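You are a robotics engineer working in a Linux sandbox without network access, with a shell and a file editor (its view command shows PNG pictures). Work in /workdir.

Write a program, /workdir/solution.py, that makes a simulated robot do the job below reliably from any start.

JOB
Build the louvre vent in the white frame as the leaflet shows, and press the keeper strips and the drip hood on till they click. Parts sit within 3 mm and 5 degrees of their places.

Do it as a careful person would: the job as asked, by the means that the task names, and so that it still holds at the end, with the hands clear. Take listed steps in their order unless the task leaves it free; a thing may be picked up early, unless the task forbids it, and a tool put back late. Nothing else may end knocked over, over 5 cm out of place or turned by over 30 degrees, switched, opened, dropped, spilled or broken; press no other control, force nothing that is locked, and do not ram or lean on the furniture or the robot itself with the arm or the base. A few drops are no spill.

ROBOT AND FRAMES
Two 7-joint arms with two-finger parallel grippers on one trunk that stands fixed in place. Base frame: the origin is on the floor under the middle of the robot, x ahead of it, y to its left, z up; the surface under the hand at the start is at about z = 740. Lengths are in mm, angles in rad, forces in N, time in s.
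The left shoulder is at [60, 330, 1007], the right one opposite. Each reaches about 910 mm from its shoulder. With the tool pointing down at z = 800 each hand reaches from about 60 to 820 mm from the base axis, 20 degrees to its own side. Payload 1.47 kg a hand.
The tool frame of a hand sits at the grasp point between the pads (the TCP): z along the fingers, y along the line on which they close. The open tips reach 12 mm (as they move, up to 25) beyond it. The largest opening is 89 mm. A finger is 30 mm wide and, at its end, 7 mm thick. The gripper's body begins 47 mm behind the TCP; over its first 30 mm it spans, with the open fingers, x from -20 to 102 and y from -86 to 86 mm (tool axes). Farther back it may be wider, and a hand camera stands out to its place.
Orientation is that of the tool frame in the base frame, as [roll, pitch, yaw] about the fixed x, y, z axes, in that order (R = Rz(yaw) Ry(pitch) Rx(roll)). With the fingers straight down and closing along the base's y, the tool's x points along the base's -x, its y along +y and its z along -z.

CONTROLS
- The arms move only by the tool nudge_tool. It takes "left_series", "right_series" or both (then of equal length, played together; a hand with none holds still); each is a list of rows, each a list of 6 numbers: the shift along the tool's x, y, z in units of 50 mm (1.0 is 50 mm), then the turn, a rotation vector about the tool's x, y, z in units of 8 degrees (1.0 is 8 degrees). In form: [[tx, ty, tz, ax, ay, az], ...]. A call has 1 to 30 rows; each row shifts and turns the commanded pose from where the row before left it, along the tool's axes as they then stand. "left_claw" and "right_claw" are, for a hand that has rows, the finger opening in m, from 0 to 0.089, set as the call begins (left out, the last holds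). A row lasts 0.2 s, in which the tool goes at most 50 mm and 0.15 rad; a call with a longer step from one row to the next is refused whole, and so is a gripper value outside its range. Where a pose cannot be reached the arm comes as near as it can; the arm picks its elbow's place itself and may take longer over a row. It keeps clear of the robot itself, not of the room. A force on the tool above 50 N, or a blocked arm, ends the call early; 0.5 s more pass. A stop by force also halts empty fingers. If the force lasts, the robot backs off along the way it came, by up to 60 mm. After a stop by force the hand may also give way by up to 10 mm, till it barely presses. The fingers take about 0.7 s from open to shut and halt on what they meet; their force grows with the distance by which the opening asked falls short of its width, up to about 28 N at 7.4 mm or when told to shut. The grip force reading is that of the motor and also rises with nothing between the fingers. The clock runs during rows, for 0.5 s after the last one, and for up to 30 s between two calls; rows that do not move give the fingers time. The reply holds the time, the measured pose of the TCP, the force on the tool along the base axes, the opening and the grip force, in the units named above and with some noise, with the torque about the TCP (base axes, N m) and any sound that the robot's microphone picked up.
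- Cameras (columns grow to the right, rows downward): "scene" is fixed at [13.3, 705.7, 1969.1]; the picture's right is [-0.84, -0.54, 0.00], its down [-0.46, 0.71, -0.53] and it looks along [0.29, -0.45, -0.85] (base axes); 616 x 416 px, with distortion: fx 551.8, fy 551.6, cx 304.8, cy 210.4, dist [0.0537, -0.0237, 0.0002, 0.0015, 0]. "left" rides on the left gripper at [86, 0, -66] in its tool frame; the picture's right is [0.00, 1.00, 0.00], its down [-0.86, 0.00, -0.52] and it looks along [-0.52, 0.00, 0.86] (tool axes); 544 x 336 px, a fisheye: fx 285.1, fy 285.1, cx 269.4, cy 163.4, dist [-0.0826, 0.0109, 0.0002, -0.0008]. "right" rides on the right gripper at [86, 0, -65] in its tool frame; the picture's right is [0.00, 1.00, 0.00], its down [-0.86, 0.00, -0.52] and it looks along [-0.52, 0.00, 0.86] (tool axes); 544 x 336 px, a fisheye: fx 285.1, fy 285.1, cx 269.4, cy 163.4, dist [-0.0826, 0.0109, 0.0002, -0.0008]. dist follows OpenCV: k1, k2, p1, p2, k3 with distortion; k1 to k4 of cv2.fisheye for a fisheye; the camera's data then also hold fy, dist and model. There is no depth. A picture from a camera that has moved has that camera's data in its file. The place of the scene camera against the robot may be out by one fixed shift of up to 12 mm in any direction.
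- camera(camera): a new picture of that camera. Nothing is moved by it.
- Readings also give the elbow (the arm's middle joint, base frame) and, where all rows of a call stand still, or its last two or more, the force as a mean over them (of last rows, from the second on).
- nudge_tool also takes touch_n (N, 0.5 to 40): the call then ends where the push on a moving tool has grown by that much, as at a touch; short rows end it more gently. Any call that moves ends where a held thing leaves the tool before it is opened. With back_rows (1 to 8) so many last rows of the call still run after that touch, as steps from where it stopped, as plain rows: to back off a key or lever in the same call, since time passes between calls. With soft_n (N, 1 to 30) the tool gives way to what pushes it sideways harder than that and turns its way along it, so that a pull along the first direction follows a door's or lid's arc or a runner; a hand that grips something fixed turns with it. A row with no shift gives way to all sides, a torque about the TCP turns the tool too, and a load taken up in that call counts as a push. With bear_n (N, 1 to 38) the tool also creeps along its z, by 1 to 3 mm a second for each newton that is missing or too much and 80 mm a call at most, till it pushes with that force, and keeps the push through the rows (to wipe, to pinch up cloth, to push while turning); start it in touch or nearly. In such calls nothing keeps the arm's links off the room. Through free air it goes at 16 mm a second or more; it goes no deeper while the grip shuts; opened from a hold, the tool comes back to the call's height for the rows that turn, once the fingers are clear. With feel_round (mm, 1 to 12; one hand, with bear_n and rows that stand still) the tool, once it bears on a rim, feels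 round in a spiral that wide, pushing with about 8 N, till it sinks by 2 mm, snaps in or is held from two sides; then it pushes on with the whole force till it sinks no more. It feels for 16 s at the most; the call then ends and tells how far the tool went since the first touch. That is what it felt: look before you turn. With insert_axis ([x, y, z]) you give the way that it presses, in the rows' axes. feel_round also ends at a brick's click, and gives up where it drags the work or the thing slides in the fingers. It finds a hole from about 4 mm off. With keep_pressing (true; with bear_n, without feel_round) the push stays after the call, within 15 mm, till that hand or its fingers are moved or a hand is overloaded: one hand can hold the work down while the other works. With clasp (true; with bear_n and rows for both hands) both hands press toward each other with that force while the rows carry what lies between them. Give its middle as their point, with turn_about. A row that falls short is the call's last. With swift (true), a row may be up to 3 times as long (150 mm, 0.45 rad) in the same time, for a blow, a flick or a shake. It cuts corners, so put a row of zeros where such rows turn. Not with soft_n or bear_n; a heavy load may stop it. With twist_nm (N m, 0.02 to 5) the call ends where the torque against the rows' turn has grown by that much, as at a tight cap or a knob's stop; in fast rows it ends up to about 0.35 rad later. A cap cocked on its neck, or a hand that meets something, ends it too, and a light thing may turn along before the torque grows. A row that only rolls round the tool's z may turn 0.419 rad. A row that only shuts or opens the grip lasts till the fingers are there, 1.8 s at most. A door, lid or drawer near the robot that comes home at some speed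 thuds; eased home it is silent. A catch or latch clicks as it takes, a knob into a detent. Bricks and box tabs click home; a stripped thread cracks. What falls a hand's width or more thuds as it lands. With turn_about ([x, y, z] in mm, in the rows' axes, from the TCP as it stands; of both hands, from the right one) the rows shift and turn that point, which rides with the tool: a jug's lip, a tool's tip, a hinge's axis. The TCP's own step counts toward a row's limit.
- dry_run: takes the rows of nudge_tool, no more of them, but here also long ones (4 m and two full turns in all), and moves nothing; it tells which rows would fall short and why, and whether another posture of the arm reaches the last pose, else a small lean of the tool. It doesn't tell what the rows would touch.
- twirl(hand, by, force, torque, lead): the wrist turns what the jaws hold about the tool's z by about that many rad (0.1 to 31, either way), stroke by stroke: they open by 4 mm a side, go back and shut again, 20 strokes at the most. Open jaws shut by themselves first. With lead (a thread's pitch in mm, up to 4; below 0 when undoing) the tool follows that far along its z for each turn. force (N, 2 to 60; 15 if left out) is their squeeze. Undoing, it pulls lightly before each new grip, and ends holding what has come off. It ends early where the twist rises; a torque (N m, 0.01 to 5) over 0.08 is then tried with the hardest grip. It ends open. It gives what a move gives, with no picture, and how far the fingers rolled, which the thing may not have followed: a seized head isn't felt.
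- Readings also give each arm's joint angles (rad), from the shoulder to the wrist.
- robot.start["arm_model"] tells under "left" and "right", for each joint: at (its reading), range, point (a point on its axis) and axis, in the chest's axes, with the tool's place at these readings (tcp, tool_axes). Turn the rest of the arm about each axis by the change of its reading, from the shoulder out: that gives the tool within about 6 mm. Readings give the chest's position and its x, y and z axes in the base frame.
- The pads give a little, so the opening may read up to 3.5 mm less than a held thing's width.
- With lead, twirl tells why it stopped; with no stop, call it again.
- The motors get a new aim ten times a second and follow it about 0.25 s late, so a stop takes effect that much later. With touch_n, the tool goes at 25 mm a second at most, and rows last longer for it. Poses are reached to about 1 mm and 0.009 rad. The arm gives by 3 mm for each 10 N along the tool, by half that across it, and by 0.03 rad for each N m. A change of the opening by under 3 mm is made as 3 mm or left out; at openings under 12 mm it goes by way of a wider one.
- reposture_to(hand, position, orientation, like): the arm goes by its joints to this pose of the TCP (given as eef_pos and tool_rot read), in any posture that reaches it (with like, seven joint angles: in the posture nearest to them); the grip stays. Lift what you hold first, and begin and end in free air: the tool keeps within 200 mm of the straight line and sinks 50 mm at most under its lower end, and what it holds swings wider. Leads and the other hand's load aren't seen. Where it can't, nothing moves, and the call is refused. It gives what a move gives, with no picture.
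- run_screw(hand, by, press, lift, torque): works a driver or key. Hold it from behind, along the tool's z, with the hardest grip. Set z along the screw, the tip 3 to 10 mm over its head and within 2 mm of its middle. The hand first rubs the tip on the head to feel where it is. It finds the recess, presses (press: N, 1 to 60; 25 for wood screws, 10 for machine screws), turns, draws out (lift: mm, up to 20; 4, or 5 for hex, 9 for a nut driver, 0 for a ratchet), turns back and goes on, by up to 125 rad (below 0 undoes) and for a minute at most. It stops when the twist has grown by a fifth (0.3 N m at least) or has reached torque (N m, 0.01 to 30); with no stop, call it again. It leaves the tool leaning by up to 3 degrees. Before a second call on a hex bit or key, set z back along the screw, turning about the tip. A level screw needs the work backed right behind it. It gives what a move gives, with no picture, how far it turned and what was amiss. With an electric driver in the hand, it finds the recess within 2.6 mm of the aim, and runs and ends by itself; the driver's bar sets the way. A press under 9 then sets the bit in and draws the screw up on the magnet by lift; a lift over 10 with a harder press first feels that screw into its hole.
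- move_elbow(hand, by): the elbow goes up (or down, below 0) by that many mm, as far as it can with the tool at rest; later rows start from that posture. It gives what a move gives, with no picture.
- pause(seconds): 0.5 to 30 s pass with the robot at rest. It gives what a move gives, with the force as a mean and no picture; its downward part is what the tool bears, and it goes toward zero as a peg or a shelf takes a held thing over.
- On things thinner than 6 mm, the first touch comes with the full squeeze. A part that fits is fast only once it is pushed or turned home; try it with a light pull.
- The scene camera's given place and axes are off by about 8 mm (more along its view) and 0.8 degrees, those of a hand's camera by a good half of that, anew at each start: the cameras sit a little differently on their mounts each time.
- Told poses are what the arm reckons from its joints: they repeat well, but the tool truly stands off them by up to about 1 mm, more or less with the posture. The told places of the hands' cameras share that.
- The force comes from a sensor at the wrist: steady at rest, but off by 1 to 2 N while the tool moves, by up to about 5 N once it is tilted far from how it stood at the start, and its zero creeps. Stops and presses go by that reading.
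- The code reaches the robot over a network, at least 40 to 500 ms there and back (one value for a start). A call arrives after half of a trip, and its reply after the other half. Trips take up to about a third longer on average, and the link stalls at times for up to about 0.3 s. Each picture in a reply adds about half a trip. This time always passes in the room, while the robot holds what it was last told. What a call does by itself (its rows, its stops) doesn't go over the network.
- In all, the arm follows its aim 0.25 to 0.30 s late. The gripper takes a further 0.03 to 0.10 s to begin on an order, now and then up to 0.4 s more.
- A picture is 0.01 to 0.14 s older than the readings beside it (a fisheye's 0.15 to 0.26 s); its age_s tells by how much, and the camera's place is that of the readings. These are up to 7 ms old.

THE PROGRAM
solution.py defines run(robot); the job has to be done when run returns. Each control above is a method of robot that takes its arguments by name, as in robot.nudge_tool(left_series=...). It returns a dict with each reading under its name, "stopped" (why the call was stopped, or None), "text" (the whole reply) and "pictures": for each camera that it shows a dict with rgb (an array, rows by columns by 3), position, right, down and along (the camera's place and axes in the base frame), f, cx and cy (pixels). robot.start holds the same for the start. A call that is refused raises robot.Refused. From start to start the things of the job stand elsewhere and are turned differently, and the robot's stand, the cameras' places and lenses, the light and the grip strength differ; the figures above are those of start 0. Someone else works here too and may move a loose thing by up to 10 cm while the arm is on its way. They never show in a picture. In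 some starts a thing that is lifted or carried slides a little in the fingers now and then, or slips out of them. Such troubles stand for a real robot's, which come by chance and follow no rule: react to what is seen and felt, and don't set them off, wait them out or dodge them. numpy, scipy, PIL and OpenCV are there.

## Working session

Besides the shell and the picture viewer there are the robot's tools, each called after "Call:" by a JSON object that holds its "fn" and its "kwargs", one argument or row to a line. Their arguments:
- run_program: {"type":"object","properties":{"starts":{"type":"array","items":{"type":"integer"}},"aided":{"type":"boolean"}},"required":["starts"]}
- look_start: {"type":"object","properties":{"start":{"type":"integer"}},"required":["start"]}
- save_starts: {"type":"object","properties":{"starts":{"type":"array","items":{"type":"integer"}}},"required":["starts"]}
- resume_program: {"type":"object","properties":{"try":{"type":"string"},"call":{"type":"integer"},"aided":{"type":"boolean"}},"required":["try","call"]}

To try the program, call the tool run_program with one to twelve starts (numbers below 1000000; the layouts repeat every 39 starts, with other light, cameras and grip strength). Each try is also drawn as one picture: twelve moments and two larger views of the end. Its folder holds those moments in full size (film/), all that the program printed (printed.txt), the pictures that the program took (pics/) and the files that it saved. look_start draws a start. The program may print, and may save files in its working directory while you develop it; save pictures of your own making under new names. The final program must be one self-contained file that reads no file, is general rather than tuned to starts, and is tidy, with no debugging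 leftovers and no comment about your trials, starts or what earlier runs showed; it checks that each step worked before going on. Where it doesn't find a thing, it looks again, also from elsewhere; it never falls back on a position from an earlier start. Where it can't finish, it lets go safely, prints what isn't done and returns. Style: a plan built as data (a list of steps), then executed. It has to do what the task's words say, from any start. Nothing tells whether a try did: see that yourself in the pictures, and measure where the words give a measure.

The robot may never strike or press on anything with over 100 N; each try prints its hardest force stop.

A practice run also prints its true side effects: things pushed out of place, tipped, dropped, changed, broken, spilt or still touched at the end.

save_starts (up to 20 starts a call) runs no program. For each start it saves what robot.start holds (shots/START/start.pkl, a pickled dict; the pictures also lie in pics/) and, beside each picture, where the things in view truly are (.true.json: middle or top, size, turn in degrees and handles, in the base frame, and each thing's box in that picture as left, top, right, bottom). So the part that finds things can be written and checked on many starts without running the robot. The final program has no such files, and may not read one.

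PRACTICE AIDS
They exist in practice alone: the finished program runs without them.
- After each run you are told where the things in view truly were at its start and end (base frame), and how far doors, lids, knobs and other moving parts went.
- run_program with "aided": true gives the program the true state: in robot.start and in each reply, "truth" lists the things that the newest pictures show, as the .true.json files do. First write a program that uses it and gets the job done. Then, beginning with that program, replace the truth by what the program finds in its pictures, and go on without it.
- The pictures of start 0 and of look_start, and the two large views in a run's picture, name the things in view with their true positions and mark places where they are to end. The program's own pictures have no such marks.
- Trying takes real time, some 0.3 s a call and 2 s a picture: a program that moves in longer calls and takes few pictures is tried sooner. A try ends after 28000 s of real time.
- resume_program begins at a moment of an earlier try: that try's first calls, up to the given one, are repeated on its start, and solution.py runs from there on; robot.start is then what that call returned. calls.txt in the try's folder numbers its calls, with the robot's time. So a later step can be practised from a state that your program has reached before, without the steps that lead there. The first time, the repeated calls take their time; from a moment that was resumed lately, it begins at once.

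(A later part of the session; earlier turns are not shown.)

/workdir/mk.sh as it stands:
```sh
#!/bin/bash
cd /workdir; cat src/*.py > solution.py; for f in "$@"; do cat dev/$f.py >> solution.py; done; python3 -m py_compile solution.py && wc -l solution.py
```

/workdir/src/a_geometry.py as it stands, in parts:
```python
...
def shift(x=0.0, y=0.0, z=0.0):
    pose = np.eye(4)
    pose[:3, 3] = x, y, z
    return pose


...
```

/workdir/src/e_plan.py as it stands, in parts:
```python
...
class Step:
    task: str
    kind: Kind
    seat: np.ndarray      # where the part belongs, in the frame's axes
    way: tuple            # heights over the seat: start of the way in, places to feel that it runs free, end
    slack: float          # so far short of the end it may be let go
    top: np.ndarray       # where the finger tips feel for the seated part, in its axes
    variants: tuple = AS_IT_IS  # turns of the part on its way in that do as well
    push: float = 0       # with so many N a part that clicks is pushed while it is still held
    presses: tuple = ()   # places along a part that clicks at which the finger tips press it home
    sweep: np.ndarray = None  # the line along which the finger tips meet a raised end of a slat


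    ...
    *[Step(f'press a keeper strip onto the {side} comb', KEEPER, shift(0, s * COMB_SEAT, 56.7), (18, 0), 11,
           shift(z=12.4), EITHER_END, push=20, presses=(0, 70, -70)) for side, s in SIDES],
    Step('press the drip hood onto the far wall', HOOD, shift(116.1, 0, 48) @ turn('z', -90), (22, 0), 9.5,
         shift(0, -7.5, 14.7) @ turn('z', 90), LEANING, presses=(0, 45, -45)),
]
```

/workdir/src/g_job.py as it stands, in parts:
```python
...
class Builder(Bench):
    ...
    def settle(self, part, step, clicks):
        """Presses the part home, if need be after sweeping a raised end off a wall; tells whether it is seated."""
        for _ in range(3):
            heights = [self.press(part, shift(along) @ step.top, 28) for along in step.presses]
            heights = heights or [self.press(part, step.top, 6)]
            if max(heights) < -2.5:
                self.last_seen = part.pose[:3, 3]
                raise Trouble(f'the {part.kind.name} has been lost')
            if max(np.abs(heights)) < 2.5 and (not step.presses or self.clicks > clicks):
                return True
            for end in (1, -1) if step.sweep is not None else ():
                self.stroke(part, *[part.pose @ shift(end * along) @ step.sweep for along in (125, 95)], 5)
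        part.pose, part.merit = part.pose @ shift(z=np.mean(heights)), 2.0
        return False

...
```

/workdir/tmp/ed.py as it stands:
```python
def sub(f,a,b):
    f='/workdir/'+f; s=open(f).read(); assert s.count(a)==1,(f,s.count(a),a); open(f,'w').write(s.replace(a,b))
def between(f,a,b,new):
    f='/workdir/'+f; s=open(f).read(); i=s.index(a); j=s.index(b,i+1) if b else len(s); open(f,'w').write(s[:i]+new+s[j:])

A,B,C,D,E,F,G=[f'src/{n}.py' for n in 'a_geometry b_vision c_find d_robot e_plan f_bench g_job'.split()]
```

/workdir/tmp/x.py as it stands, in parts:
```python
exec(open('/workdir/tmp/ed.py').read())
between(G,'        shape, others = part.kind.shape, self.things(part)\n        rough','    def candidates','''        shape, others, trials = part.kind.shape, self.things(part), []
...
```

```bash
cd /workdir && cat src/a_geometry.py src/b_vision.py; cat dev/dbg.py; cat lg.sh
```

```text
"""Builds the louvre vent: screen, two combs, seven slats, two keeper strips, drip hood.

Lengths are in mm, forces in N and angles in degrees, except for the joints (rad).
A pose is a 4 x 4 matrix. A thing's own axes have x along its length and z up from its foot.
"""
import contextlib
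import functools
import itertools
import math
import re
from dataclasses import dataclass, replace

import cv2
import numpy as np
from numpy.linalg import inv, norm
from scipy.spatial.distance import cdist
from scipy.spatial.transform import Rotation

TABLE_HEIGHT = 740.0


# ---------------------------------------------------------------- poses

def shift(x=0.0, y=0.0, z=0.0):
    pose = np.eye(4)
    pose[:3, 3] = x, y, z
    return pose


def turn(axis, degrees):
    i, j = {'x': (1, 2), 'y': (2, 0), 'z': (0, 1)}[axis]
    pose = np.eye(4)
    pose[i, i] = pose[j, j] = math.cos(math.radians(degrees))
    pose[j, i] = math.sin(math.radians(degrees))
    pose[i, j] = -pose[j, i]
    return pose


def motion(six):
    """The pose made of a shift and a rotation vector."""
    pose = shift(*six[:3])
    pose[:3, :3] = Rotation.from_rotvec(np.radians(six[3:])).as_matrix()
    return pose


def difference(start, end):
    """The shift and the rotation vector that lead from start to end, in the axes of start."""
    step = inv(start) @ end
    return np.r_[step[:3, 3], np.degrees(Rotation.from_matrix(step[:3, :3]).as_rotvec())]


def between(start, end, stride, degrees):
    """Poses from start to end, both included, so many mm and degrees apart at the most."""
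    way = difference(start, end)
    count = max(1, math.ceil(norm(way[:3]) / stride), math.ceil(norm(way[3:]) / degrees))
    return [start @ motion(way * k / count) for k in range(count + 1)]


def moved(pose, points):
    return points @ pose[:3, :3].T + pose[:3, 3]


def heading(pose):
    return math.degrees(math.atan2(pose[1, 0], pose[0, 0]))


def unit(vectors):
    return vectors / (norm(vectors, axis=-1, keepdims=True) + 1e-12)


DOWN = turn('y', 180)


# ---------------------------------------------------------------- shapes

def prism(outline, axis, low, high):
    """Corners of a convex outline, given in the two other axes, drawn out along an axis."""
    return np.array([np.insert(np.array(outline, float), axis, end, axis=1) for end in (low, high)])


def box(x0, x1, y0, y1, z0, z1):
    return prism([(x0, y0), (x1, y0), (x1, y1), (x0, y1)], 2, z0, z1)


def cut(outline, normal, point):
    """What is left of a convex outline behind the line through the point."""
    kept = []
    for a, b in zip(outline, np.roll(outline, -1, 0)):
        over_a, over_b = (a - point) @ normal, (b - point) @ normal
        if over_a <= 0:
            kept.append(a)
        if over_a * over_b < 0:
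            kept.append(a + (b - a) * over_a / (over_a - over_b))
    return np.array(kept)


class Shape:
    """A union of convex prisms, with points along its edges."""

    def __init__(self, prisms, spacing=5.0, edges_above=-math.inf):
        self.prisms = prisms
        faces = max(len(corners[0]) for corners in prisms) + 2
        planes, points, tangents = [], [], []
        for near, far in prisms:
            axis = unit(far[0] - near[0])
            normals = unit(np.vstack([np.cross(np.roll(near, -1, 0) - near, axis), axis, axis]))
            anchors = np.vstack([near, near[0], far[0]])
            normals *= np.sign(((anchors - (near + far).mean(0) / 2) * normals).sum(1))[:, None]
            planes.append(np.resize(np.c_[normals, (normals * anchors).sum(1)], (faces, 4)))
            starts = np.vstack([near, far, near])
            ends = np.vstack([np.roll(near, -1, 0), np.roll(far, -1, 0), far])
            for start, end in zip(starts, ends):
                length = norm(end - start)
                count = max(1, int(length / spacing)) if length > 2.5 else 0
                for k in range(count):
                    points.append(start + (end - start) * (k + 0.5) / count)
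                    tangents.append((end - start) / length)
        self.normals, self.offsets = np.array(planes)[..., :3], np.array(planes)[..., 3]
        points, tangents = np.array(points), np.array(tangents)
        across = unit(np.cross(tangents, [0.3, 0.5, 0.81]))
        angles = np.linspace(0.01, 6.12, 36)[:, None, None]
        circle = points + 0.1 * (across * np.cos(angles) + np.cross(tangents, across) * np.sin(angles))
        filled = (self.distance(circle) <= 0).mean(0)
        real = (filled < 0.97) & (abs(filled - 0.5) > 0.04) & (points[:, 2] > edges_above)
        first = np.unique(points[real].round(1), axis=0, return_index=True)[1]
        self.points, self.tangents = points[real][first], tangents[real][first]
        self.spacing = spacing
        self.low, self.high = points.min(0), points.max(0)

    def _heights(self, points):
        flat = points @ self.normals.reshape(-1, 3).T
        return flat.reshape(points.shape[:-1] + self.offsets.shape) - self.offsets

    def distance(self, points):
        """A lower bound of each point's distance from the shape; below zero inside it."""
        return self._heights(points).max(-1).min(-1)

    def hides(self, points, eye):
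        """Which of the points the shape hides from the eye."""
        start, end = self._heights(points) + 0.03, self._heights(eye) + 0.03
        crossing = start / np.where(start == end, 1e-9, start - end)
        enters = np.where(start > end, crossing, 0).max(-1)
        leaves = np.where(start <= end, crossing * np.where(start == end, -1, 1), 1).min(-1)
        return (np.maximum(enters, 0) < np.minimum(leaves, 1)).any(-1)


SLOT_LEAN, SLOT_PITCH, FIRST_SLOT, SLOT_COUNT = 35.0, 27.0, -91.7, 7
FLOOR, COMB_HEIGHT, COMB_SEAT, END_WALL, SIDE_WALL = 13.0, 46.9, 88.5, 59.0, 39.0


def frame_shape():
    parts = [box(-135, 135, -122.8, 122.8, 0, 9.5), box(-130.8, -110, -59.7, 59.7, FLOOR, 34.7)]
    for s in (1, -1):
        parts += [box(s * 95.2, s * 127, -114.9, 114.9, 9.5, FLOOR),
                  box(-95.2, 95.2, s * 69.1, s * 114.9, 9.5, FLOOR),
                  box(s * 107.1, s * 110.1, -98, 98, FLOOR, END_WALL),
                  box(-107.1, 107.1, s * 95.1, s * 98, FLOOR, SIDE_WALL)]
    return Shape(parts, 7)


def screen_shape():
    parts = [box(-5, 5, -68, 68, 0, 5), box(-1.5, 1.5, -20, 20, 5, 17), box(-96, 96, -68, 68, 0, 3)]
    for s in (1, -1):
        parts += [box(s * 96, s * 106, -78, 78, 0, 5), box(-96, 96, s * 68, s * 78, 0, 5)]
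    return Shape(parts)


def comb_shape():
    lean = math.radians(SLOT_LEAN - 1)
    across, up = np.array([math.cos(lean), math.sin(lean)]), np.array([-math.sin(lean), math.cos(lean)])
    parts = [box(-106.5, 106.5, -6, 6, 0, 10.5)]
    for k in range(SLOT_COUNT + 1):
        tooth = np.array([(-106.5, 10.5), (106.5, 10.5), (106.5, COMB_HEIGHT), (-106.5, COMB_HEIGHT)])
        for slot, side, depth, flare in ((k - 1, -1, 5, 0.5), (k, 1, 6, 0.35)):
            if 0 <= slot < SLOT_COUNT:
                lip = np.array([FIRST_SLOT + slot * SLOT_PITCH, COMB_HEIGHT]) - side * 1.95 * across
                tooth = cut(tooth, side * across, lip)
                tooth = cut(tooth, side * across * math.cos(flare) + up * math.sin(flare), lip - depth * up)
        parts.append(prism(tooth, 1, -6, 6))
    return Shape(parts)


def hood_shape():
    return Shape([box(-74, 74, -12.5, -2.5, 11, 14.7), box(-74, 74, -12.5, -9.5, 0, 11),
                  box(-74, 74, -5.6, -2.5, 0, 11),
                  prism([(-2.5, 14.7), (12.3, 2.6), (10.9, 1), (-3.9, 13.2)], 0, -74, 74)], 4)


def tip_reach(gap):
    """How far the finger tips stand out beyond the TCP at this opening."""
    return math.sqrt(55 ** 2 - (gap / 2 - 9.035) ** 2) - 30.04


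def hand_prisms(gap):
    """The hand in its tool frame: fingers and links first, then body, plug and camera."""
    tip, half, wide = tip_reach(gap), gap / 2, 50 + 0.4 * gap
    parts = []
    for s in (1, -1):
        link = [(s * half, tip - 43), (s * (half + 21), tip - 43), (s * wide, -42), (s * wide, -52), (s * half, -52)]
        parts += [box(-15, 15, s * half, s * (half + 6.5), tip - 7, tip),
                  box(-15, 15, s * half, s * (half + 12), tip - 43, tip - 7), prism(link, 0, -20, 20)]
    return parts + [box(-22, 35, -55, 55, -150, -47), box(-52, -22, -35, 35, -125, -80),
                    box(35, 102, -25, 25, -110, -50)]


# ---------------------------------------------------------------- pictures

class Shot:
    """A picture of a hand's camera. Its pose follows the hand's mount as that is refined."""

    def __init__(self, hand, picture, tool, gap):
        self.hand, self.tool = hand, tool
        self.rgb = picture['rgb'].astype(np.float32)
        self.focal = np.array([picture['f'], picture['fy']])
        self.centre = np.array([picture['cx'], picture['cy']])
        self.lens = np.r_[picture['dist'][3::-1], 1]
        rows, columns = np.indices(self.rgb.shape[:2])
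        covered = (np.hypot(columns - self.centre[0], rows - self.centre[1]) > 266).astype(np.uint8)
        for corners in hand_prisms(gap)[:7]:
            outline = self.pixels(moved(inv(hand.mount), corners.reshape(-1, 3)))
            cv2.fillConvexPoly(covered, cv2.convexHull(outline.astype(np.int32)), 1)
        covered[[0, -1]] = covered[:, [0, -1]] = 1
        margin = 7 if hand.calibrated else 35
        covered[4:-4, 4:-4] = cv2.dilate(covered[4:-4, 4:-4], np.ones((margin, margin), np.uint8))
        self.clear = 1 - cv2.dilate(covered, np.ones((3, 3), np.uint8))

    @property
    def camera(self):
        return self.tool @ self.hand.mount

    def pixels(self, points):
        """Where points that are given in the camera's axes appear."""
        radius = np.hypot(points[..., 0], points[..., 1]) + 1e-9
        angle = np.minimum(np.arctan2(radius, points[..., 2]), 1.5)
        scale = angle * np.polyval(self.lens, angle * angle) / radius
        return self.centre + self.focal * points[..., :2] * scale[..., None]

    def project(self, points):
        return self.pixels(moved(inv(self.camera), points))

    def shows(self, pixels):
        column = np.clip(pixels[..., 0].round().astype(int), 0, self.clear.shape[1] - 1)
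        row = np.clip(pixels[..., 1].round().astype(int), 0, self.clear.shape[0] - 1)
        return self.clear[row, column] > 0


def sample(image, pixels, smooth=cv2.INTER_LINEAR):
    pixels = pixels.astype(np.float32)
    return cv2.remap(image, pixels[..., 0], pixels[..., 1], smooth)


def table_colour(shot, height):
    """The commonest colour over the middle of the table."""
    grid = np.stack(np.meshgrid(np.arange(380, 900, 14.0), np.arange(-300, 700, 14.0), [height]), -1)[:, :, 0]
    pixels = shot.project(grid)
    colours = sample(shot.rgb, pixels)[shot.shows(pixels)] + 4
    if len(colours) < 20:
        return np.median(shot.rgb.reshape(-1, 3), 0)
    colours = colours[::1 + len(colours) // 600]
    tone = np.c_[np.log(colours).mean(1) / 0.1, np.log(colours[:, 0] / colours[:, 2]) / 0.04]
    alike = norm(tone[:, None] - tone, axis=2) < 1
    return np.median(colours[alike[alike.sum(1).argmax()]], 0)


# ---------------------------------------------------------------- fitting a shape to edges

def visible_edges(shot, shape, view, blockers):
    """Indices, pixels and image normals of the edge points in sight; view is the shape's pose in the camera."""
    pixels = shot.pixels(moved(view, shape.points))
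    along = shot.pixels(moved(view, shape.points + shape.tangents)) - pixels
    index = np.flatnonzero(shot.shows(pixels) & (norm(along, axis=1) > 0.15))
    index = index[~shape.hides(shape.points[index], inv(view)[:3, 3])]
    for thing in blockers:
        to_thing = inv(thing.pose) @ shot.camera
        index = index[~thing.kind.hull.hides(moved(to_thing @ view, shape.points[index]), to_thing[:3, 3])]
    return index, pixels[index], unit(along[index, ::-1] * [-1, 1])


def nearest_edges(shot, pixels, normals, width):
    """For each pixel: how far along its normal the likeliest edge lies, and that edge's contrast."""
    steps = np.arange(-int(2.5 * width) - 3, int(2.5 * width) + 3.1, 0.5)
    line = pixels[:, None] + normals[:, None] * steps[:, None]
    sideways = normals[:, None, ::-1] * [-1, 1]
    profile = sum(sample(shot.rgb, line + k * sideways, cv2.INTER_CUBIC) for k in (-1.5, -0.5, 0.5, 1.5)) / 4
    light = np.maximum(profile, 0) ** 2.2
    slope = norm(light[:, 4:] - light[:, :-4] + light[:, 3:-1] - light[:, 1:-3], axis=2)
    slope /= 11.4 * np.maximum(profile.mean((1, 2)), 20)[:, None] ** 1.2
    before, here, after, steps = slope[:, :-2], slope[:, 1:-1], slope[:, 2:], steps[3:-3]
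    merit = (here >= before) * (here > after) * np.sqrt(here) * np.exp(-0.5 * (steps / width) ** 2)
    best = np.arange(len(pixels)), merit.argmax(1)
    bend = np.minimum(before[best] - 2 * here[best] + after[best], -1e-6)
    offsets = steps[best[1]] + 0.5 * np.clip(0.5 * (before[best] - after[best]) / bend, -1, 1)
    return offsets, here[best] * (merit[best] > 0) * (abs(offsets) < 2.5 * width)


def unambiguous(pixels, normals, offsets, reach):
    """Rules out matches that could as well belong to a neighbouring edge of the shape."""
    across = normals @ pixels.T - (normals * pixels).sum(1)[:, None]
    tangents = normals[:, ::-1] * [-1, 1]
    beside = abs(tangents @ pixels.T - (tangents * pixels).sum(1)[:, None]) < reach[:, None]
    rivals = beside & (abs(normals @ normals.T) > 0.9) & (abs(across) > 0.25)
    return ~(rivals & ((abs(across - offsets[:, None]) < abs(offsets)[:, None]) | (abs(across) < 1.5))).any(1)


@dataclass
class Fit:
    values: np.ndarray
    doubt: np.ndarray
    support: float
    count: int


def fit_edges(shots, shape, view, spread, widths, blockers=()):
    """Finds the values for which view(values, shot), the shape's pose in the camera, fits the pictures' edges.

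    spread tells how far from zero each value is expected, widths how far (px) each round searches.
    """
    spread = np.array(spread, float)
    values, probes = np.zeros(len(spread)), np.eye(len(spread)) * 0.01
    for width in widths:
        slopes, misses, weights, found, count = [np.zeros((0, len(spread)))], [[]], [[]], 0, 0
        for shot in shots:
            pose = view(values, shot)
            index, pixels, normals = visible_edges(shot, shape, pose, blockers)
            if len(index) == 0:
                continue
            points = shape.points[index]
            offsets, contrast = nearest_edges(shot, pixels, normals, width)
            found += ((abs(offsets) < 1) * np.minimum(contrast / 6, 1)).sum()
            count += len(index)
            reach = 0.6 * shape.spacing * shot.focal[0] / norm(moved(pose, points), axis=1)
            used = (contrast > 2) & unambiguous(pixels, normals, offsets, reach)
            shifts = np.array([shot.pixels(moved(view(values + probe, shot), points)) - pixels for probe in probes])
            slopes.append((shifts * normals).sum(2).T[used] / 0.01)
            misses.append(offsets[used])
            weights.append(np.minimum(contrast[used] / 10, 1) ** 2)
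        slopes, misses, weights = np.vstack(slopes), np.concatenate(misses), np.concatenate(weights)
        step = np.zeros(len(spread))
        for scale in np.array([3, 2, 1.5, 1, 1, 1]) * max(0.3, width / 3):
            weighted = slopes.T * weights / (1 + ((misses - slopes @ step) / scale) ** 2)
            stiffness = weighted @ slopes + np.diag(0.25 / spread ** 2)
            step = np.linalg.solve(stiffness, weighted @ misses - 0.25 * values / spread ** 2)
        values = values + step
    return Fit(values, 0.5 * np.sqrt(np.diag(inv(stiffness))), found / max(count, 1), count)


def slide(values):
    return shift(*values[:3]) @ turn('z', values[3])


def fit_on_plane(shots, shape, pose, blockers, widths=(3, 1.5, 1, 0.7), spread=(20, 20, 0.01, 8)):
    """Refines the place and heading of a shape; gives the pose, at the height it had, and the fit."""
    fit = fit_edges(shots, shape, lambda values, shot: inv(shot.camera) @ pose @ slide(values),
                    spread, widths, blockers)
    return pose @ slide(fit.values * [1, 1, 0, 1]), fit


def slid_along(shots, shape, pose, blockers, reach=60):
    """The pose, shifted along the shape's length to where its edges show best."""
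    offsets = np.arange(-reach, reach + 0.5)
    score = -0.002 * abs(offsets)
    for shot in shots:
        view = inv(shot.camera) @ pose
        index, _, normals = visible_edges(shot, shape, view, blockers)
        if len(index):
            pixels = shot.pixels(moved(view, shape.points[index] + np.outer(offsets, [1, 0, 0])[:, None]))
            before, after = sample(shot.rgb, pixels - normals), sample(shot.rgb, pixels + normals)
            contrast = np.minimum(norm(after - before, axis=2) / (norm(after + before, axis=2) + 60), 0.1)
            crosswise = abs(shape.tangents[index, 0]) < 0.9
            score += np.where(shot.shows(pixels), contrast, contrast[reach]) @ np.where(crosswise, 30, 5)
    return pose @ shift(offsets[score.argmax()])


def calibrate(hands, shots, shape, pose):
    """Refines the frame's pose together with the mounts of the cameras; gives the pose and how well it fits.

    The edges of thin walls are easily taken for each other, so it also starts anew from beside the best so far.
    """
    def mount(values, hand):
        first = 4 + 6 * hands.index(hand)
        return hand.mount @ motion(values[first:first + 6])

    support = 0
    for x, y in ((0, 0), (0, 0), (0, 4), (0, -4), (4, 0), (-4, 0), (0, 0)):
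        start = pose @ shift(x, y)
        fit = fit_edges(shots, shape, lambda values, shot: inv(shot.tool @ mount(values, shot.hand)) @ start @ slide(values),
                        [10, 10, 1, 2] + [5, 5, 5, 1, 1, 1] * len(hands), (6, 4, 3, 2, 1.5, 1, 0.7, 0.7))
        if fit.support > support:
            pose, support = start @ slide(fit.values), fit.support
            for hand in hands:
                hand.mount = mount(fit.values, hand)
    return pose, support


# ---- debugging suffix
import pickle, time, traceback
np.set_printoptions(precision=2, suppress=True, linewidth=200)
LOG = open('log.txt', 'w', buffering=1); REC = []; CTX = {'tag': '', 'n': 0, 'b': None}
def log(*a): print('%3d' % CTX['n'], *a, file=LOG)
def wrap(owner, name, after=None, before=None):
    raw = owner.__dict__[name] if isinstance(owner, type) else owner[name]
    static = isinstance(raw, staticmethod); f = raw.__func__ if static else raw
    def g(*a, **k):
        old = CTX['tag']; CTX['tag'] = name if name not in ('call', 'shoot', 'feel', 'move', 'swing_to') else old
        if before: before(*a, **k)
        t = time.process_time()
        try: r = f(*a, **k)
        except Trouble as e:
            if not getattr(e, 'seen', 0): log('   TROUBLE in', name, e); e.seen = 1
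            raise
        finally: CTX['tag'] = old
        CTX['dt'] = time.process_time() - t
        if after: after(r, *a, **k)
        return r
    if isinstance(owner, type): setattr(owner, name, staticmethod(g) if static else g)
    else: owner[name] = g
def P(p): return '(%.1f %.1f %.1f|%.1f)' % (*p[:3, 3], heading(p))
def _call(r, h, control, **k):
    CTX['n'] += 1
    if h.reading('grip_force') > 10: CTX['gap'] = h.gap
    for l in h.readings['text'].split('\n'):
        if 'heard' in l: log('   ', l, 'F', h.reading('ft_force'))
    if r and "row's line" not in r: log('    STOP', r)
wrap(Hand, 'call', _call)
def _shoot(s, h):
    CTX['n'] += 1; b = CTX['b']
    REC.append(dict(side=h.side, tool=s.tool, gap=h.gap, mount=h.mount, cal=h.calibrated, tag=CTX['tag'], n=CTX['n'],
                    pic=dict(rgb=s.rgb.astype(np.uint8), f=s.focal[0], fy=s.focal[1], cx=s.centre[0], cy=s.centre[1], dist=list(s.lens[3::-1])),
                    load=h.load and (h.load.kind.name, h.load.pose), fixed=[(t.kind.name, t.pose) for t in b.fixed], loose=[(t.kind.name, t.pose) for t in b.loose], focus=CTX.get('focus')))
wrap(Hand, 'shoot', _shoot)
_fit = fit_edges
def fit_edges(*a, **k):
    r = _fit(*a, **k); CTX['fits'] = (CTX.get('fits', []) + [r])[-12:]; return r
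def focus(part): CTX['focus'] = (part.kind.name, part.pose)
wrap(Builder, '__init__', lambda r, b, robot: CTX.update(b=b))
wrap(globals(), 'calibrate', lambda r, *a: log('calibrate', P(r[0]), 'sup %.2f' % r[1], np.array([f.support for f in CTX['fits'][-7:]]), '%.0fs' % CTX['dt']))
wrap(globals(), 'search', lambda r, kind, n, shots, *a: log('search', kind.name, len(shots), '%.1fs' % CTX['dt'], ' '.join('%.2f%s' % (t.merit, P(t.pose)) for t in r[:n + 1])))
wrap(Builder, 'attempt', None, lambda b, step: log('==', step.task, 't', b.hands[0].readings['time_s']))
def G(g):
    z = g.tool[:3, 2]; return 'grasp(%.0f %.0f %.0f|lean %.0f %.0f|yaw %.0f)' % (*g.tool[:3, 3], math.degrees(math.asin(-z[0])), math.degrees(math.asin(-z[1])), heading(g.tool))
wrap(Builder, 'plan_carry', lambda c, b, part, step: log(' plan', P(part.pose), c.hand.side, G(c.grasp), ' > '.join(map(P, c.track)) if c.track else 'lean %.0f' % math.degrees(math.acos(min(1, c.variant[2, 2]))), '%.1fs' % CTX['dt']))
wrap(Builder, 'look_over', None, lambda b, part, c: focus(part))
wrap(Builder, 'confirm', lambda r, b, part, s: log(' confirm', r, difference(CTX['focus'][1], part.pose)[[0, 1, 2, 5]], 'sup', np.array([f.support for f in CTX['fits'][-10::2]]), '%.2f' % CTX['fits'][-1].support, CTX['fits'][-1].count))
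wrap(Builder, 'pick_up', lambda r, b, part, h, g: log(' picked gap', h.gap, 'grip', h.reading('grip_force')))
wrap(Builder, 'measure', lambda r, b, h: log(' measure', *(['load', difference(inv(b.in_hand[2].tool), h.load.pose), 'sup', np.array([f.support for f in CTX['fits'][-4:-1]])] if h.load.kind in PLAY_IN_HAND else []), 'frame', CTX['fits'][-1].values[[0, 1, 2, 5]], 'sup %.2f' % CTX['fits'][-1].support, 'gap', h.gap))
def _feel(r, h):
    CTX['feels'] = (CTX.get('feels', []) + [r])[-8:]
    if CTX['tag'] == 'lead_in':
        if CTX.get('free') is None: CTX['free'] = r; return
        ax = CTX['way'][0][:3, :3]; d = (r - CTX['free']) @ ax
        log('   at', difference(CTX['way'][-1], h.pose @ h.load.pose)[:3], 'F', d[0], 'M', d[1].round())
wrap(Hand, 'feel', _feel)
wrap(Builder, 'lead_in', lambda r, b, h, way, step: log(' lead_in ->', r, difference(way[-1], h.pose @ h.load.pose)[:3], 'F', h.reading('ft_force')), lambda b, h, way, step: CTX.update(free=None, way=way))
wrap(Builder, 'descend')
wrap(Builder, 'slide', lambda r, b, part, h, g, t: log(' slid to', P(part.pose), 'gap', CTX.get('gap')))
wrap(globals(), 'table_edge', lambda r, shots, f: log('edge', difference(f, r)[0]))
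wrap(Builder, 'stroke', lambda r, b, part, s, e, f: log('  stroke', f, 'N short %.1f' % r, difference(part.pose, e)[:3]))
for _n in ('set_down', 'let_go', 'build_in', 'approach'): wrap(Builder, _n)
_routes = Bench.routes
def routes(self, hand, start, end):
    for i, r in enumerate(_routes(self, hand, start, end)):
        CTX['detour'] = i; CTX['tries'] = CTX.get('tries', 0) + 1
        yield r
Bench.routes = routes
wrap(Bench, 'swing_to', lambda r, b, h, p, o=None: CTX['tries'] > 2 and log('    route', CTX['tries'], 'detour', CTX['detour'], h.joints), lambda b, h, p, o=None: CTX.update(tries=0))
_swing = Hand.swing
def swing(self, joints):
    try: _swing(self, joints)
    except self.robot.Refused as e: log('    REFUSED', self.side, self.joints, '->', joints, e); raise
    if abs(self.joints - joints).max() > 0.1: log('    other posture', joints, self.joints)
Hand.swing = swing
_run = run
def run(robot):
    t = time.time()
    try: _run(robot)
    except Exception: traceback.print_exc(file=LOG); raise
    finally:
        log('end: cpu %.0f wall %.0f' % (time.process_time(), time.time() - t)); pickle.dump(REC, open('rec.pkl', 'wb'))
#!/bin/bash
# lg.sh run [pattern to drop]
cut -c1-230 $(ls -d /workdir/runs/$1*)/log.txt | grep -v "${2:-   at \|search}"
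```

```bash
cd /workdir && cp -r src src_ok2 && python3 - <<'E'
exec(open('/workdir/tmp/ed.py').read())
sub(E,"""    presses: tuple = ()   # places along a part that clicks at which the finger tips press it home
""","""    presses: tuple = ()   # places along a part that clicks at which the finger tips press it home
    firmness: float = 0   # and with so many N
""")
sub(E,"push=20, presses=(0, 70, -70))","push=20, presses=(0, 70, -70), firmness=28)")
sub(E,"LEANING, presses=(0, 45, -45)),","LEANING, presses=(0, 45, -45), firmness=35),")
sub(G,"shift(along) @ step.top, 28) for","shift(along) @ step.top, step.firmness) for")
E
./mk.sh dbg
```

```text
1470 solution.py
```

Call:
{"fn": "run_program", "kwargs": {
  "starts": [41,44,56,71]
}}

```text
start 41: the program ran to its end; ended at 1287 s after 801 calls; force stops 0; side effects: none; picture: runs/037_start41/film.png
truly, at the start (base frame, mm): insect screen middle [458.0, -440.0, 748.0], turned -162.0 degrees; black slat comb middle [481.0, -226.0, 767.0], turned -90.0 degrees; black slat comb middle [360.0, -28.0, 763.0], turned -2.0 degrees; louvre slat middle [381.0, 205.0, 764.0], turned -90.0 degrees; louvre slat middle [411.0, 205.0, 764.0], turned -90.0 degrees; louvre slat middle [441.0, 205.0, 764.0], turned -90.0 degrees; louvre slat middle [471.0, 205.0, 764.0], turned -90.0 degrees; louvre slat middle [501.0, 205.0, 764.0], turned -90.0 degrees; louvre slat middle [531.0, 205.0, 764.0], turned -90.0 degrees; louvre slat middle [561.0, 205.0, 764.0], turned -90.0 degrees; white keeper strip middle [602.0, 220.0, 746.0], turned -2.0 degrees; white keeper strip middle [666.0, 262.0, 746.0], turned -10.0 degrees; drip hood middle [747.0, -405.0, 747.0], turned -26.0 degrees; label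 middle [529.0, 465.0, 815.0], turned -90.0 degrees; leaflet middle [836.0, 68.0, 873.0], turned -86.0 degrees
truly, at the end (base frame, mm): insect screen middle [516.0, -64.0, 761.0], turned -90.0 degrees; black slat comb middle [517.0, 23.0, 776.0], turned -90.0 degrees; black slat comb middle [516.0, -154.0, 777.0], turned -90.0 degrees; louvre slat middle [546.0, -66.0, 779.0], turned -90.0 degrees; louvre slat middle [519.0, -66.0, 779.0], turned 90.0 degrees; louvre slat middle [573.0, -66.0, 779.0], turned 90.0 degrees; louvre slat middle [600.0, -66.0, 779.0], turned -90.0 degrees; louvre slat middle [492.0, -66.0, 779.0], turned 90.0 degrees; louvre slat middle [465.0, -66.0, 779.0], turned 90.0 degrees; louvre slat middle [438.0, -65.0, 779.0], turned -90.0 degrees; white keeper strip middle [602.0, 218.0, 746.0], turned -2.0 degrees; white keeper strip middle [517.0, 23.0, 803.0], turned 90.0 degrees; drip hood middle [747.0, -405.0, 747.0], turned -26.0 degrees; label middle [529.0, 465.0, 815.0], turned -90.0 degrees; mailer right front ear middle [387.0, 670.0, 741.0], turned to -0.0 degrees (shut 90.0, open 0.0); mailer right inner wall middle [471.0, 597.0, 741.0], turned to 0.0 degrees (shut 90.0, open 0.0)
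truly, parts that move: mailer right front ear turns from 90 (shut) to 0 (open) degrees: -0 at the start, -0 to -0 on the way, -0 at the end; mailer right inner wall turns from 90 (shut) to 0 (open) degrees: 0 at the start, 0 to 0 on the way, 0 at the end; mailer right wall top turns from 90 (shut) to 0 (open) degrees: 0 at the start, 0 to 0 on the way, 0 at the end
Stopped: the keeper strip does not go in. Not done: press a keeper strip onto the right comb; press the drip hood onto the far wall

start 44: the program ran to its end; ended at 1076 s after 587 calls; force stops 0; side effects: none; picture: runs/037_start44/film.png
truly, at the start (base frame, mm): insect screen middle [573.0, -287.0, 748.0], turned -179.0 degrees; black slat comb middle [481.0, -76.0, 767.0], turned -90.0 degrees; black slat comb middle [481.0, -128.0, 767.0], turned -90.0 degrees; louvre slat middle [381.0, 355.0, 764.0], turned -90.0 degrees; louvre slat middle [411.0, 355.0, 764.0], turned -90.0 degrees; louvre slat middle [441.0, 355.0, 764.0], turned -90.0 degrees; louvre slat middle [471.0, 355.0, 764.0], turned -90.0 degrees; louvre slat middle [501.0, 355.0, 764.0], turned -90.0 degrees; louvre slat middle [531.0, 355.0, 764.0], turned -90.0 degrees; louvre slat middle [561.0, 355.0, 764.0], turned -90.0 degrees; white keeper strip middle [610.0, 384.0, 746.0], turned 5.0 degrees; white keeper strip middle [789.0, 375.0, 746.0], turned 179.0 degrees; drip hood middle [689.0, -172.0, 747.0], turned 95.0 degrees; label middle [529.0, 615.0, 815.0], turned -90.0 degrees; label feeder middle [567.0, 615.0, 777.0], turned -90.0 degrees
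truly, at the end (base frame, mm): insect screen middle [516.0, 85.0, 761.0], turned 90.0 degrees; black slat comb middle [517.0, -4.0, 776.0], turned -90.0 degrees; black slat comb middle [517.0, 173.0, 776.0], turned -90.0 degrees; louvre slat middle [520.0, 84.0, 779.0], turned -90.0 degrees; louvre slat middle [547.0, 84.0, 779.0], turned -90.0 degrees; louvre slat middle [601.0, 85.0, 779.0], turned -90.0 degrees; louvre slat middle [574.0, 84.0, 779.0], turned 90.0 degrees; louvre slat middle [493.0, 85.0, 779.0], turned 90.0 degrees; louvre slat middle [466.0, 84.0, 779.0], turned -90.0 degrees; louvre slat middle [439.0, 85.0, 779.0], turned 90.0 degrees; white keeper strip middle [517.0, 173.0, 803.0], turned 90.0 degrees; white keeper strip middle [517.0, -4.0, 803.0], turned -90.0 degrees; drip hood middle [632.0, 85.0, 796.0], turned -90.0 degrees; label middle [529.0, 615.0, 815.0], turned -90.0 degrees; label feeder middle [567.0, 615.0, 777.0], turned -90.0 degrees; mailer right inner wall middle [471.0, 747.0, 741.0], turned to 0.0 degrees (shut 90.0, open 0.0)
truly, parts that move: mailer right inner wall turns from 90 (shut) to 0 (open) degrees: 0 at the start, 0 to 0 on the way, 0 at the end; mailer right front ear turns from 90 (shut) to 0 (open) degrees: -0 at the start, -0 to -0 on the way, -0 at the end
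The louvre vent is built.

start 56: the program ran to its end; ended at 1007 s after 530 calls; force stops 0; side effects: none; picture: runs/037_start56/film.png
truly, at the start (base frame, mm): insect screen middle [471.0, -361.0, 748.0], turned -12.0 degrees; black slat comb middle [531.0, -126.0, 767.0], turned -90.0 degrees; black slat comb middle [620.0, -258.0, 763.0], turned 165.0 degrees; louvre slat middle [431.0, 305.0, 764.0], turned -90.0 degrees; louvre slat middle [461.0, 305.0, 764.0], turned -90.0 degrees; louvre slat middle [491.0, 305.0, 764.0], turned -90.0 degrees; louvre slat middle [521.0, 305.0, 764.0], turned -90.0 degrees; louvre slat middle [551.0, 305.0, 764.0], turned -90.0 degrees; louvre slat middle [581.0, 305.0, 764.0], turned -90.0 degrees; louvre slat middle [611.0, 305.0, 764.0], turned -90.0 degrees; white keeper strip middle [680.0, 299.0, 746.0], turned -15.0 degrees; white keeper strip middle [716.0, 27.0, 746.0], turned 177.0 degrees; drip hood middle [738.0, -255.0, 747.0], turned 100.0 degrees; label middle [579.0, 565.0, 815.0], turned -90.0 degrees; label feeder middle [617.0, 565.0, 777.0], turned -90.0 degrees
truly, at the end (base frame, mm): insect screen middle [566.0, 35.0, 761.0], turned 90.0 degrees; black slat comb middle [567.0, -53.0, 777.0], turned -90.0 degrees; black slat comb middle [566.0, 123.0, 776.0], turned -90.0 degrees; louvre slat middle [516.0, 34.0, 779.0], turned 90.0 degrees; louvre slat middle [597.0, 34.0, 779.0], turned -90.0 degrees; louvre slat middle [624.0, 35.0, 779.0], turned -90.0 degrees; louvre slat middle [651.0, 35.0, 779.0], turned -90.0 degrees; louvre slat middle [570.0, 34.0, 779.0], turned -90.0 degrees; louvre slat middle [543.0, 34.0, 779.0], turned -90.0 degrees; louvre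 slat middle [489.0, 34.0, 779.0], turned 90.0 degrees; white keeper strip middle [566.0, 123.0, 803.0], turned -90.0 degrees; white keeper strip middle [567.0, -53.0, 803.0], turned -90.0 degrees; drip hood middle [682.0, 35.0, 796.0], turned -90.0 degrees; label middle [579.0, 565.0, 815.0], turned -90.0 degrees; mailer right front ear middle [437.0, 770.0, 741.0], turned to -0.0 degrees (shut 90.0, open 0.0); mailer right inner wall middle [521.0, 697.0, 741.0], turned to 0.0 degrees (shut 90.0, open 0.0)
truly, parts that move: mailer right front ear turns from 90 (shut) to 0 (open) degrees: -0 at the start, -0 to -0 on the way, -0 at the end; mailer right inner wall turns from 90 (shut) to 0 (open) degrees: 0 at the start, 0 to 0 on the way, 0 at the end; mailer right wall top turns from 90 (shut) to 0 (open) degrees: 0 at the start, 0 to 0 on the way, 0 at the end
The louvre vent is built.

start 71: the program ran to its end; ended at 1271 s after 641 calls; force stops 0; side effects: none; picture: runs/037_start71/film.png
truly, at the start (base frame, mm): insect screen middle [593.0, -279.0, 748.0], turned 147.0 degrees; black slat comb middle [631.0, -26.0, 767.0], turned -90.0 degrees; black slat comb middle [631.0, -78.0, 767.0], turned -90.0 degrees; louvre slat middle [531.0, 405.0, 764.0], turned -90.0 degrees; louvre slat middle [561.0, 405.0, 764.0], turned -90.0 degrees; louvre slat middle [591.0, 405.0, 764.0], turned -90.0 degrees; louvre slat middle [621.0, 405.0, 764.0], turned -90.0 degrees; louvre slat middle [651.0, 405.0, 764.0], turned -90.0 degrees; louvre slat middle [681.0, 405.0, 764.0], turned -90.0 degrees; louvre slat middle [711.0, 405.0, 764.0], turned -90.0 degrees; white keeper strip middle [766.0, 430.0, 746.0], turned -4.0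 degrees; white keeper strip middle [917.0, 471.0, 746.0], turned -84.0 degrees; drip hood middle [818.0, -29.0, 747.0], turned 75.0 degrees
truly, at the end (base frame, mm): insect screen middle [667.0, 135.0, 761.0], turned 90.0 degrees; black slat comb middle [667.0, 46.0, 776.0], turned -90.0 degrees; black slat comb middle [667.0, 223.0, 776.0], turned -90.0 degrees; louvre slat middle [670.0, 134.0, 779.0], turned 90.0 degrees; louvre slat middle [751.0, 135.0, 779.0], turned -90.0 degrees; louvre slat middle [616.0, 134.0, 779.0], turned -90.0 degrees; louvre slat middle [589.0, 135.0, 779.0], turned -90.0 degrees; louvre slat middle [697.0, 134.0, 779.0], turned 90.0 degrees; louvre slat middle [724.0, 134.0, 779.0], turned -90.0 degrees; louvre slat middle [643.0, 135.0, 779.0], turned -90.0 degrees; white keeper strip middle [667.0, 223.0, 803.0], turned -90.0 degrees; white keeper strip middle [667.0, 46.0, 803.0], turned -90.0 degrees; drip hood middle [782.0, 135.0, 797.0], turned -90.0 degrees
truly, parts that move: mailer right inner wall turns from 90 (shut) to 0 (open) degrees: 0 at the start, 0 to 0 on the way, 0 at the end
Stopped: the drip hood cannot be reached. Not done: press the drip hood onto the far wall
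```

```bash
cd /workdir; ls runs | tail -5; cut -c1-220 runs/037_start41/log.txt | sed -n '/keeper strip onto the left/,$p' | head -90
```

```text
036_start40
037_start41
037_start44
037_start56
037_start71
394 == press a keeper strip onto the left comb t 673.1
394  plan (665.8 261.1 739.8|80.0) left grasp(0 0 28|lean 0 -0|yaw -0) lean 0 1.5s
399  confirm True [-0.26 -0.25  0.    0.  ] sup [0.84 0.48 0.83 0.48 0.3 ] 0.84 173
406  picked gap 18.8 grip 28.0
409  measure frame [ 0.02 -0.13  0.19  0.07] sup 0.86 gap 18.8
414    at [-0.36  0.03  1.31] F [-0.   0.2  2.6] M [-30.  40.  10.]
415     heard: snap F [-0.2 -0.1  0.9]
415  lead_in -> None [-0.18  0.03  0.11] F [-0.2 -0.1  0.9]
423   stroke 28 N short 0.1 [ 0.   0.  12.4]
428   stroke 28 N short 0.1 [70.   0.  12.4]
433   stroke 28 N short -0.0 [-70.    0.   12.4]
433 == press a keeper strip onto the right comb t 746.8
433  plan (601.2 219.1 739.8|88.2) left grasp(57 0 35|lean 45 -0|yaw 180) lean 0 0.4s
438  confirm True [ 0.07  0.18  0.   -0.  ] sup [0.93 0.49 0.93 0.49 0.42] 0.89 180
446  picked gap 18.8 grip 27.8
447     REFUSED left [ 0.04  0.4   0.59  1.84  1.41 -0.   -1.8 ] -> [ 0.9   0.96  0.56  1.23  1.76 -1.18 -1.26] it found no way there; nothing moved
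448     REFUSED left [ 0.2   0.24  0.35  1.87  0.96  0.14 -1.26] -> [ 0.9   0.96  0.56  1.23  1.76 -1.18 -1.26] it found no way there; nothing moved
449     other posture [-0.01 -0.06  0.53  2.16  1.3   0.2  -1.52] [ 0.12 -0.05  0.41  2.16  1.28  0.2  -1.51]
449     REFUSED left [ 0.12 -0.05  0.41  2.16  1.28  0.2  -1.51] -> [ 0.9   0.96  0.56  1.23  1.76 -1.18 -1.26] it found no way there; nothing moved
450     REFUSED left [ 0.05 -0.33  0.38  2.23  1.01  0.41 -1.19] -> [ 0.9   0.96  0.56  1.23  1.76 -1.18 -1.26] it found no way there; nothing moved
451     REFUSED left [-0.53 -0.51 -0.17  2.18 -0.08  1.46  1.77] -> [ 0.9   0.96  0.56  1.23  1.76 -1.18 -1.26] it found no way there; nothing moved
451     REFUSED left [-0.53 -0.51 -0.17  2.18 -0.08  1.46  1.77] -> [ 1.29  0.91 -0.16  1.16  2.36 -0.92 -1.49] it found no way there; nothing moved
452     REFUSED left [ 0.38  0.18 -0.2   1.58  0.87  0.36  0.41] -> [ 1.29  0.91 -0.16  1.16  2.36 -0.92 -1.49] it found no way there; nothing moved
453     REFUSED left [ 0.24 -0.09 -0.03  1.89  0.87  0.3   0.38] -> [ 1.29  0.91 -0.16  1.16  2.36 -0.92 -1.49] it found no way there; nothing moved
454     other posture [ 0.32 -0.08 -0.14  1.69  0.6   0.47  0.65] [ 0.19 -0.08 -0.02  1.69  0.63  0.48  0.63]
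454     REFUSED left [ 0.19 -0.08 -0.02  1.69  0.63  0.48  0.63] -> [ 1.29  0.91 -0.16  1.16  2.36 -0.92 -1.49] it found no way there; nothing moved
455     REFUSED left [ 0.08 -0.38  0.06  1.97  0.68  0.51  0.6 ] -> [ 1.29  0.91 -0.16  1.16  2.36 -0.92 -1.49] it found no way there; nothing moved
456     REFUSED left [ 0.02 -0.46  0.06  1.81  0.58  0.74  0.74] -> [ 1.29  0.91 -0.16  1.16  2.36 -0.92 -1.49] it found no way there; nothing moved
457     REFUSED left [-0.53 -0.5  -0.17  2.18 -0.08  1.46  1.77] -> [ 1.29  0.91 -0.16  1.16  2.36 -0.92 -1.49] it found no way there; nothing moved
458     route 15 detour 0 [-1.02 -1.1   1.87  1.93  0.64  0.46  0.76]
460  measure frame [0.1  0.29 0.   0.02] sup 0.85 gap 18.8
465    at [0.39 0.6  1.3 ] F [-0.2  0.1  3. ] M [-20. 160.  20.]
466  lead_in -> 159.967337254216 [-0.19  1.37  1.25] F [-4.1  3.2 18.9]
470  measure frame [-0.01  0.44  0.17  0.06] sup 0.90 gap 18.8
476    at [-0.28  0.43  1.1 ] F [-0.9  0.2  2.8] M [-0. 80. 30.]
477  lead_in -> 80.00015531880788 [-0.69  1.3   1.02] F [-4.   3.6 20.1]
481  measure frame [0.08 0.17 0.01 0.02] sup 0.92 gap 19.2
488    at [-0.16  0.43  2.04] F [-1.8 -1.4  3.8] M [10. 50. -0.]
489  lead_in -> 50.01578368851056 [-0.45  0.78  1.27] F [-3.6  5.3 21.4]
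493  measure frame [0.4  0.3  0.13 0.01] sup 0.87 gap 19.2
498    at [-0.23  0.37  1.05] F [-1.   2.   3.1] M [50. 60. 10.]
499  lead_in -> 60.08766101553924 [-0.57  1.1   1.05] F [-4.7  2.6 20.5]
503  measure frame [-0.01  0.42  0.3   0.04] sup 0.88 gap 19.2
509    at [-0.44  0.84  3.1 ] F [ 0.6 -0.7  3.8] M [-70. -30.  10.]
510  lead_in -> -30.093159391307424 [-0.89  1.88  1.97] F [-4.9  3.5 18.7]
514  measure frame [0.01 0.29 0.24 0.01] sup 0.92 gap 19.6
519    at [-0.09  0.32  2.94] F [-0.6  0.2  3.3] M [ 60.  30. -20.]
520  lead_in -> 30.111695604311944 [-1.14  1.94 -1.26] F [-4.   1.8 14.2]
522    TROUBLE in build_in the keeper strip does not go in
526 == press a keeper strip onto the right comb t 897.9
526  plan (601.0 219.2 739.8|88.2) left grasp(57 0 35|lean 45 -0|yaw 180) lean 0 0.4s
531  confirm True [0.81 0.15 0.   0.  ] sup [0.94 0.48 0.94 0.48 0.47] 0.94 180
539  picked gap 18.8 grip 27.8
540     REFUSED left [-0.07  0.42  0.7   1.82  1.45 -0.01 -1.83] -> [ 0.9   0.96  0.56  1.23  1.76 -1.18 -1.26] it found no way there; nothing moved
541     REFUSED left [ 0.1   0.25  0.45  1.85  0.98  0.15 -1.26] -> [ 0.9   0.96  0.56  1.23  1.76 -1.18 -1.26] it found no way there; nothing moved
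542     other posture [ 0.42 -0.05  0.09  2.15  1.33  0.21 -1.52] [ 0.24 -0.05  0.27  2.15  1.34  0.22 -1.52]
542     REFUSED left [ 0.24 -0.05  0.27  2.15  1.34  0.22 -1.52] -> [ 0.9   0.96  0.56  1.23  1.76 -1.18 -1.26] it found no way there; nothing moved
543     REFUSED left [ 0.04 -0.33  0.37  2.22  1.07  0.42 -1.2 ] -> [ 0.9   0.96  0.56  1.23  1.76 -1.18 -1.26] it found no way there; nothing moved
544     route 8 detour 0 [-1.03 -1.08  1.88  1.93  0.61  0.46  0.78]
546  measure frame [ 0.23  0.26  0.05 -0.  ] sup 0.93 gap 18.8
551    at [-0.1   0.28  1.12] F [-0.4  0.2  2. ] M [ -0. 140.  -0.]
552  lead_in -> 139.99970991656667 [-0.15  1.21  1.02] F [-4.5  3.7 19.9]
556  measure frame [0.21 0.3  0.08 0.01] sup 0.89 gap 18.8
561    at [-0.23  0.15  0.78] F [-0.1 -0.  -0.2] M [10. 30. -0.]
562  lead_in -> 30.018869871627395 [-0.93  1.11  0.81] F [-4.6  3.7 18. ]
566  measure frame [0.11 0.52 0.09 0.05] sup 0.89 gap 18.8
571    at [-0.4  -0.07  0.73] F [-0.3 -0.   2.1] M [-10. 130.  30.]
572  lead_in -> 129.98915328969744 [-0.58  0.96  0.51] F [-3.9  3.7 17.4]
576  measure frame [ 0.17  0.05  0.19 -0.02] sup 0.92 gap 18.8
581    at [-0.65  0.5   0.69] F [-1.3  0.2  2.1] M [ 50.  70. -50.]
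582  lead_in -> 70.11555433926382 [-0.8   1.02  0.9 ] F [-0.2  0.7  1.9]
586  measure frame [0.31 0.35 0.08 0.03] sup 0.90 gap 19.2
592    at [-0.09 -0.96  2.61] F [-2.  -0.4 -0. ] M [-20. 140.  30.]
593  lead_in -> 139.9713250045919 [-0.84  0.21  0.21] F [-3.6  6.4 17.4]
597  measure frame [ 0.19  0.29  0.08 -0.01] sup 0.89 gap 19.2
603    at [0.25 1.25 2.16] F [ 0.4 -0.3  3.9] M [10.  0. 10.]
604  lead_in -> 0.021859385939776026 [-1.47  1.78  0.08] F [-0.9  1.6 15.3]
606    TROUBLE in build_in the keeper strip does not go in
610 == press a keeper strip onto the right comb t 1028.9
610  plan (600.9 220.0 739.8|88.2) left grasp(57 0 35|lean 45 -0|yaw 180) lean 0 0.4s
615  confirm True [-0.35 -0.66  0.    0.  ] sup [0.95 0.48 0.95 0.29 0.44] 0.89 180
623  picked gap 18.8 grip 28.1
624     REFUSED left [-0.07  0.43  0.71  1.82  1.44 -0.01 -1.83] -> [ 0.9   0.96  0.56  1.23  1.76 -1.18 -1.26] it found no way there; nothing moved
625     REFUSED left [ 0.08  0.25  0.46  1.85  1.    0.15 -1.28] -> [ 0.9   0.96  0.56  1.23  1.76 -1.18 -1.26] it found no way there; nothing moved
626     REFUSED left [-0.27 -0.07  0.77  2.14  1.38  0.25 -1.55] -> [ 0.9   0.96  0.56  1.23  1.76 -1.18 -1.26] it found no way there; nothing moved
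627     REFUSED left [ 0.04 -0.33  0.38  2.22  1.06  0.42 -1.19] -> [ 0.9   0.96  0.56  1.23  1.76 -1.18 -1.26] it found no way there; nothing moved
628     route 8 detour 0 [-1.03 -1.08  1.88  1.93  0.61  0.46  0.77]
630  measure frame [0.13 0.54 0.04 0.05] sup 0.89 gap 18.8
635    at [-0.49 -0.06  1.48] F [-0.5  0.1  3. ] M [-30. 110.  -0.]
636  lead_in -> 109.96743975068215 [-1.04  1.44  1.28] F [-4.5  3.9 20.4]
```

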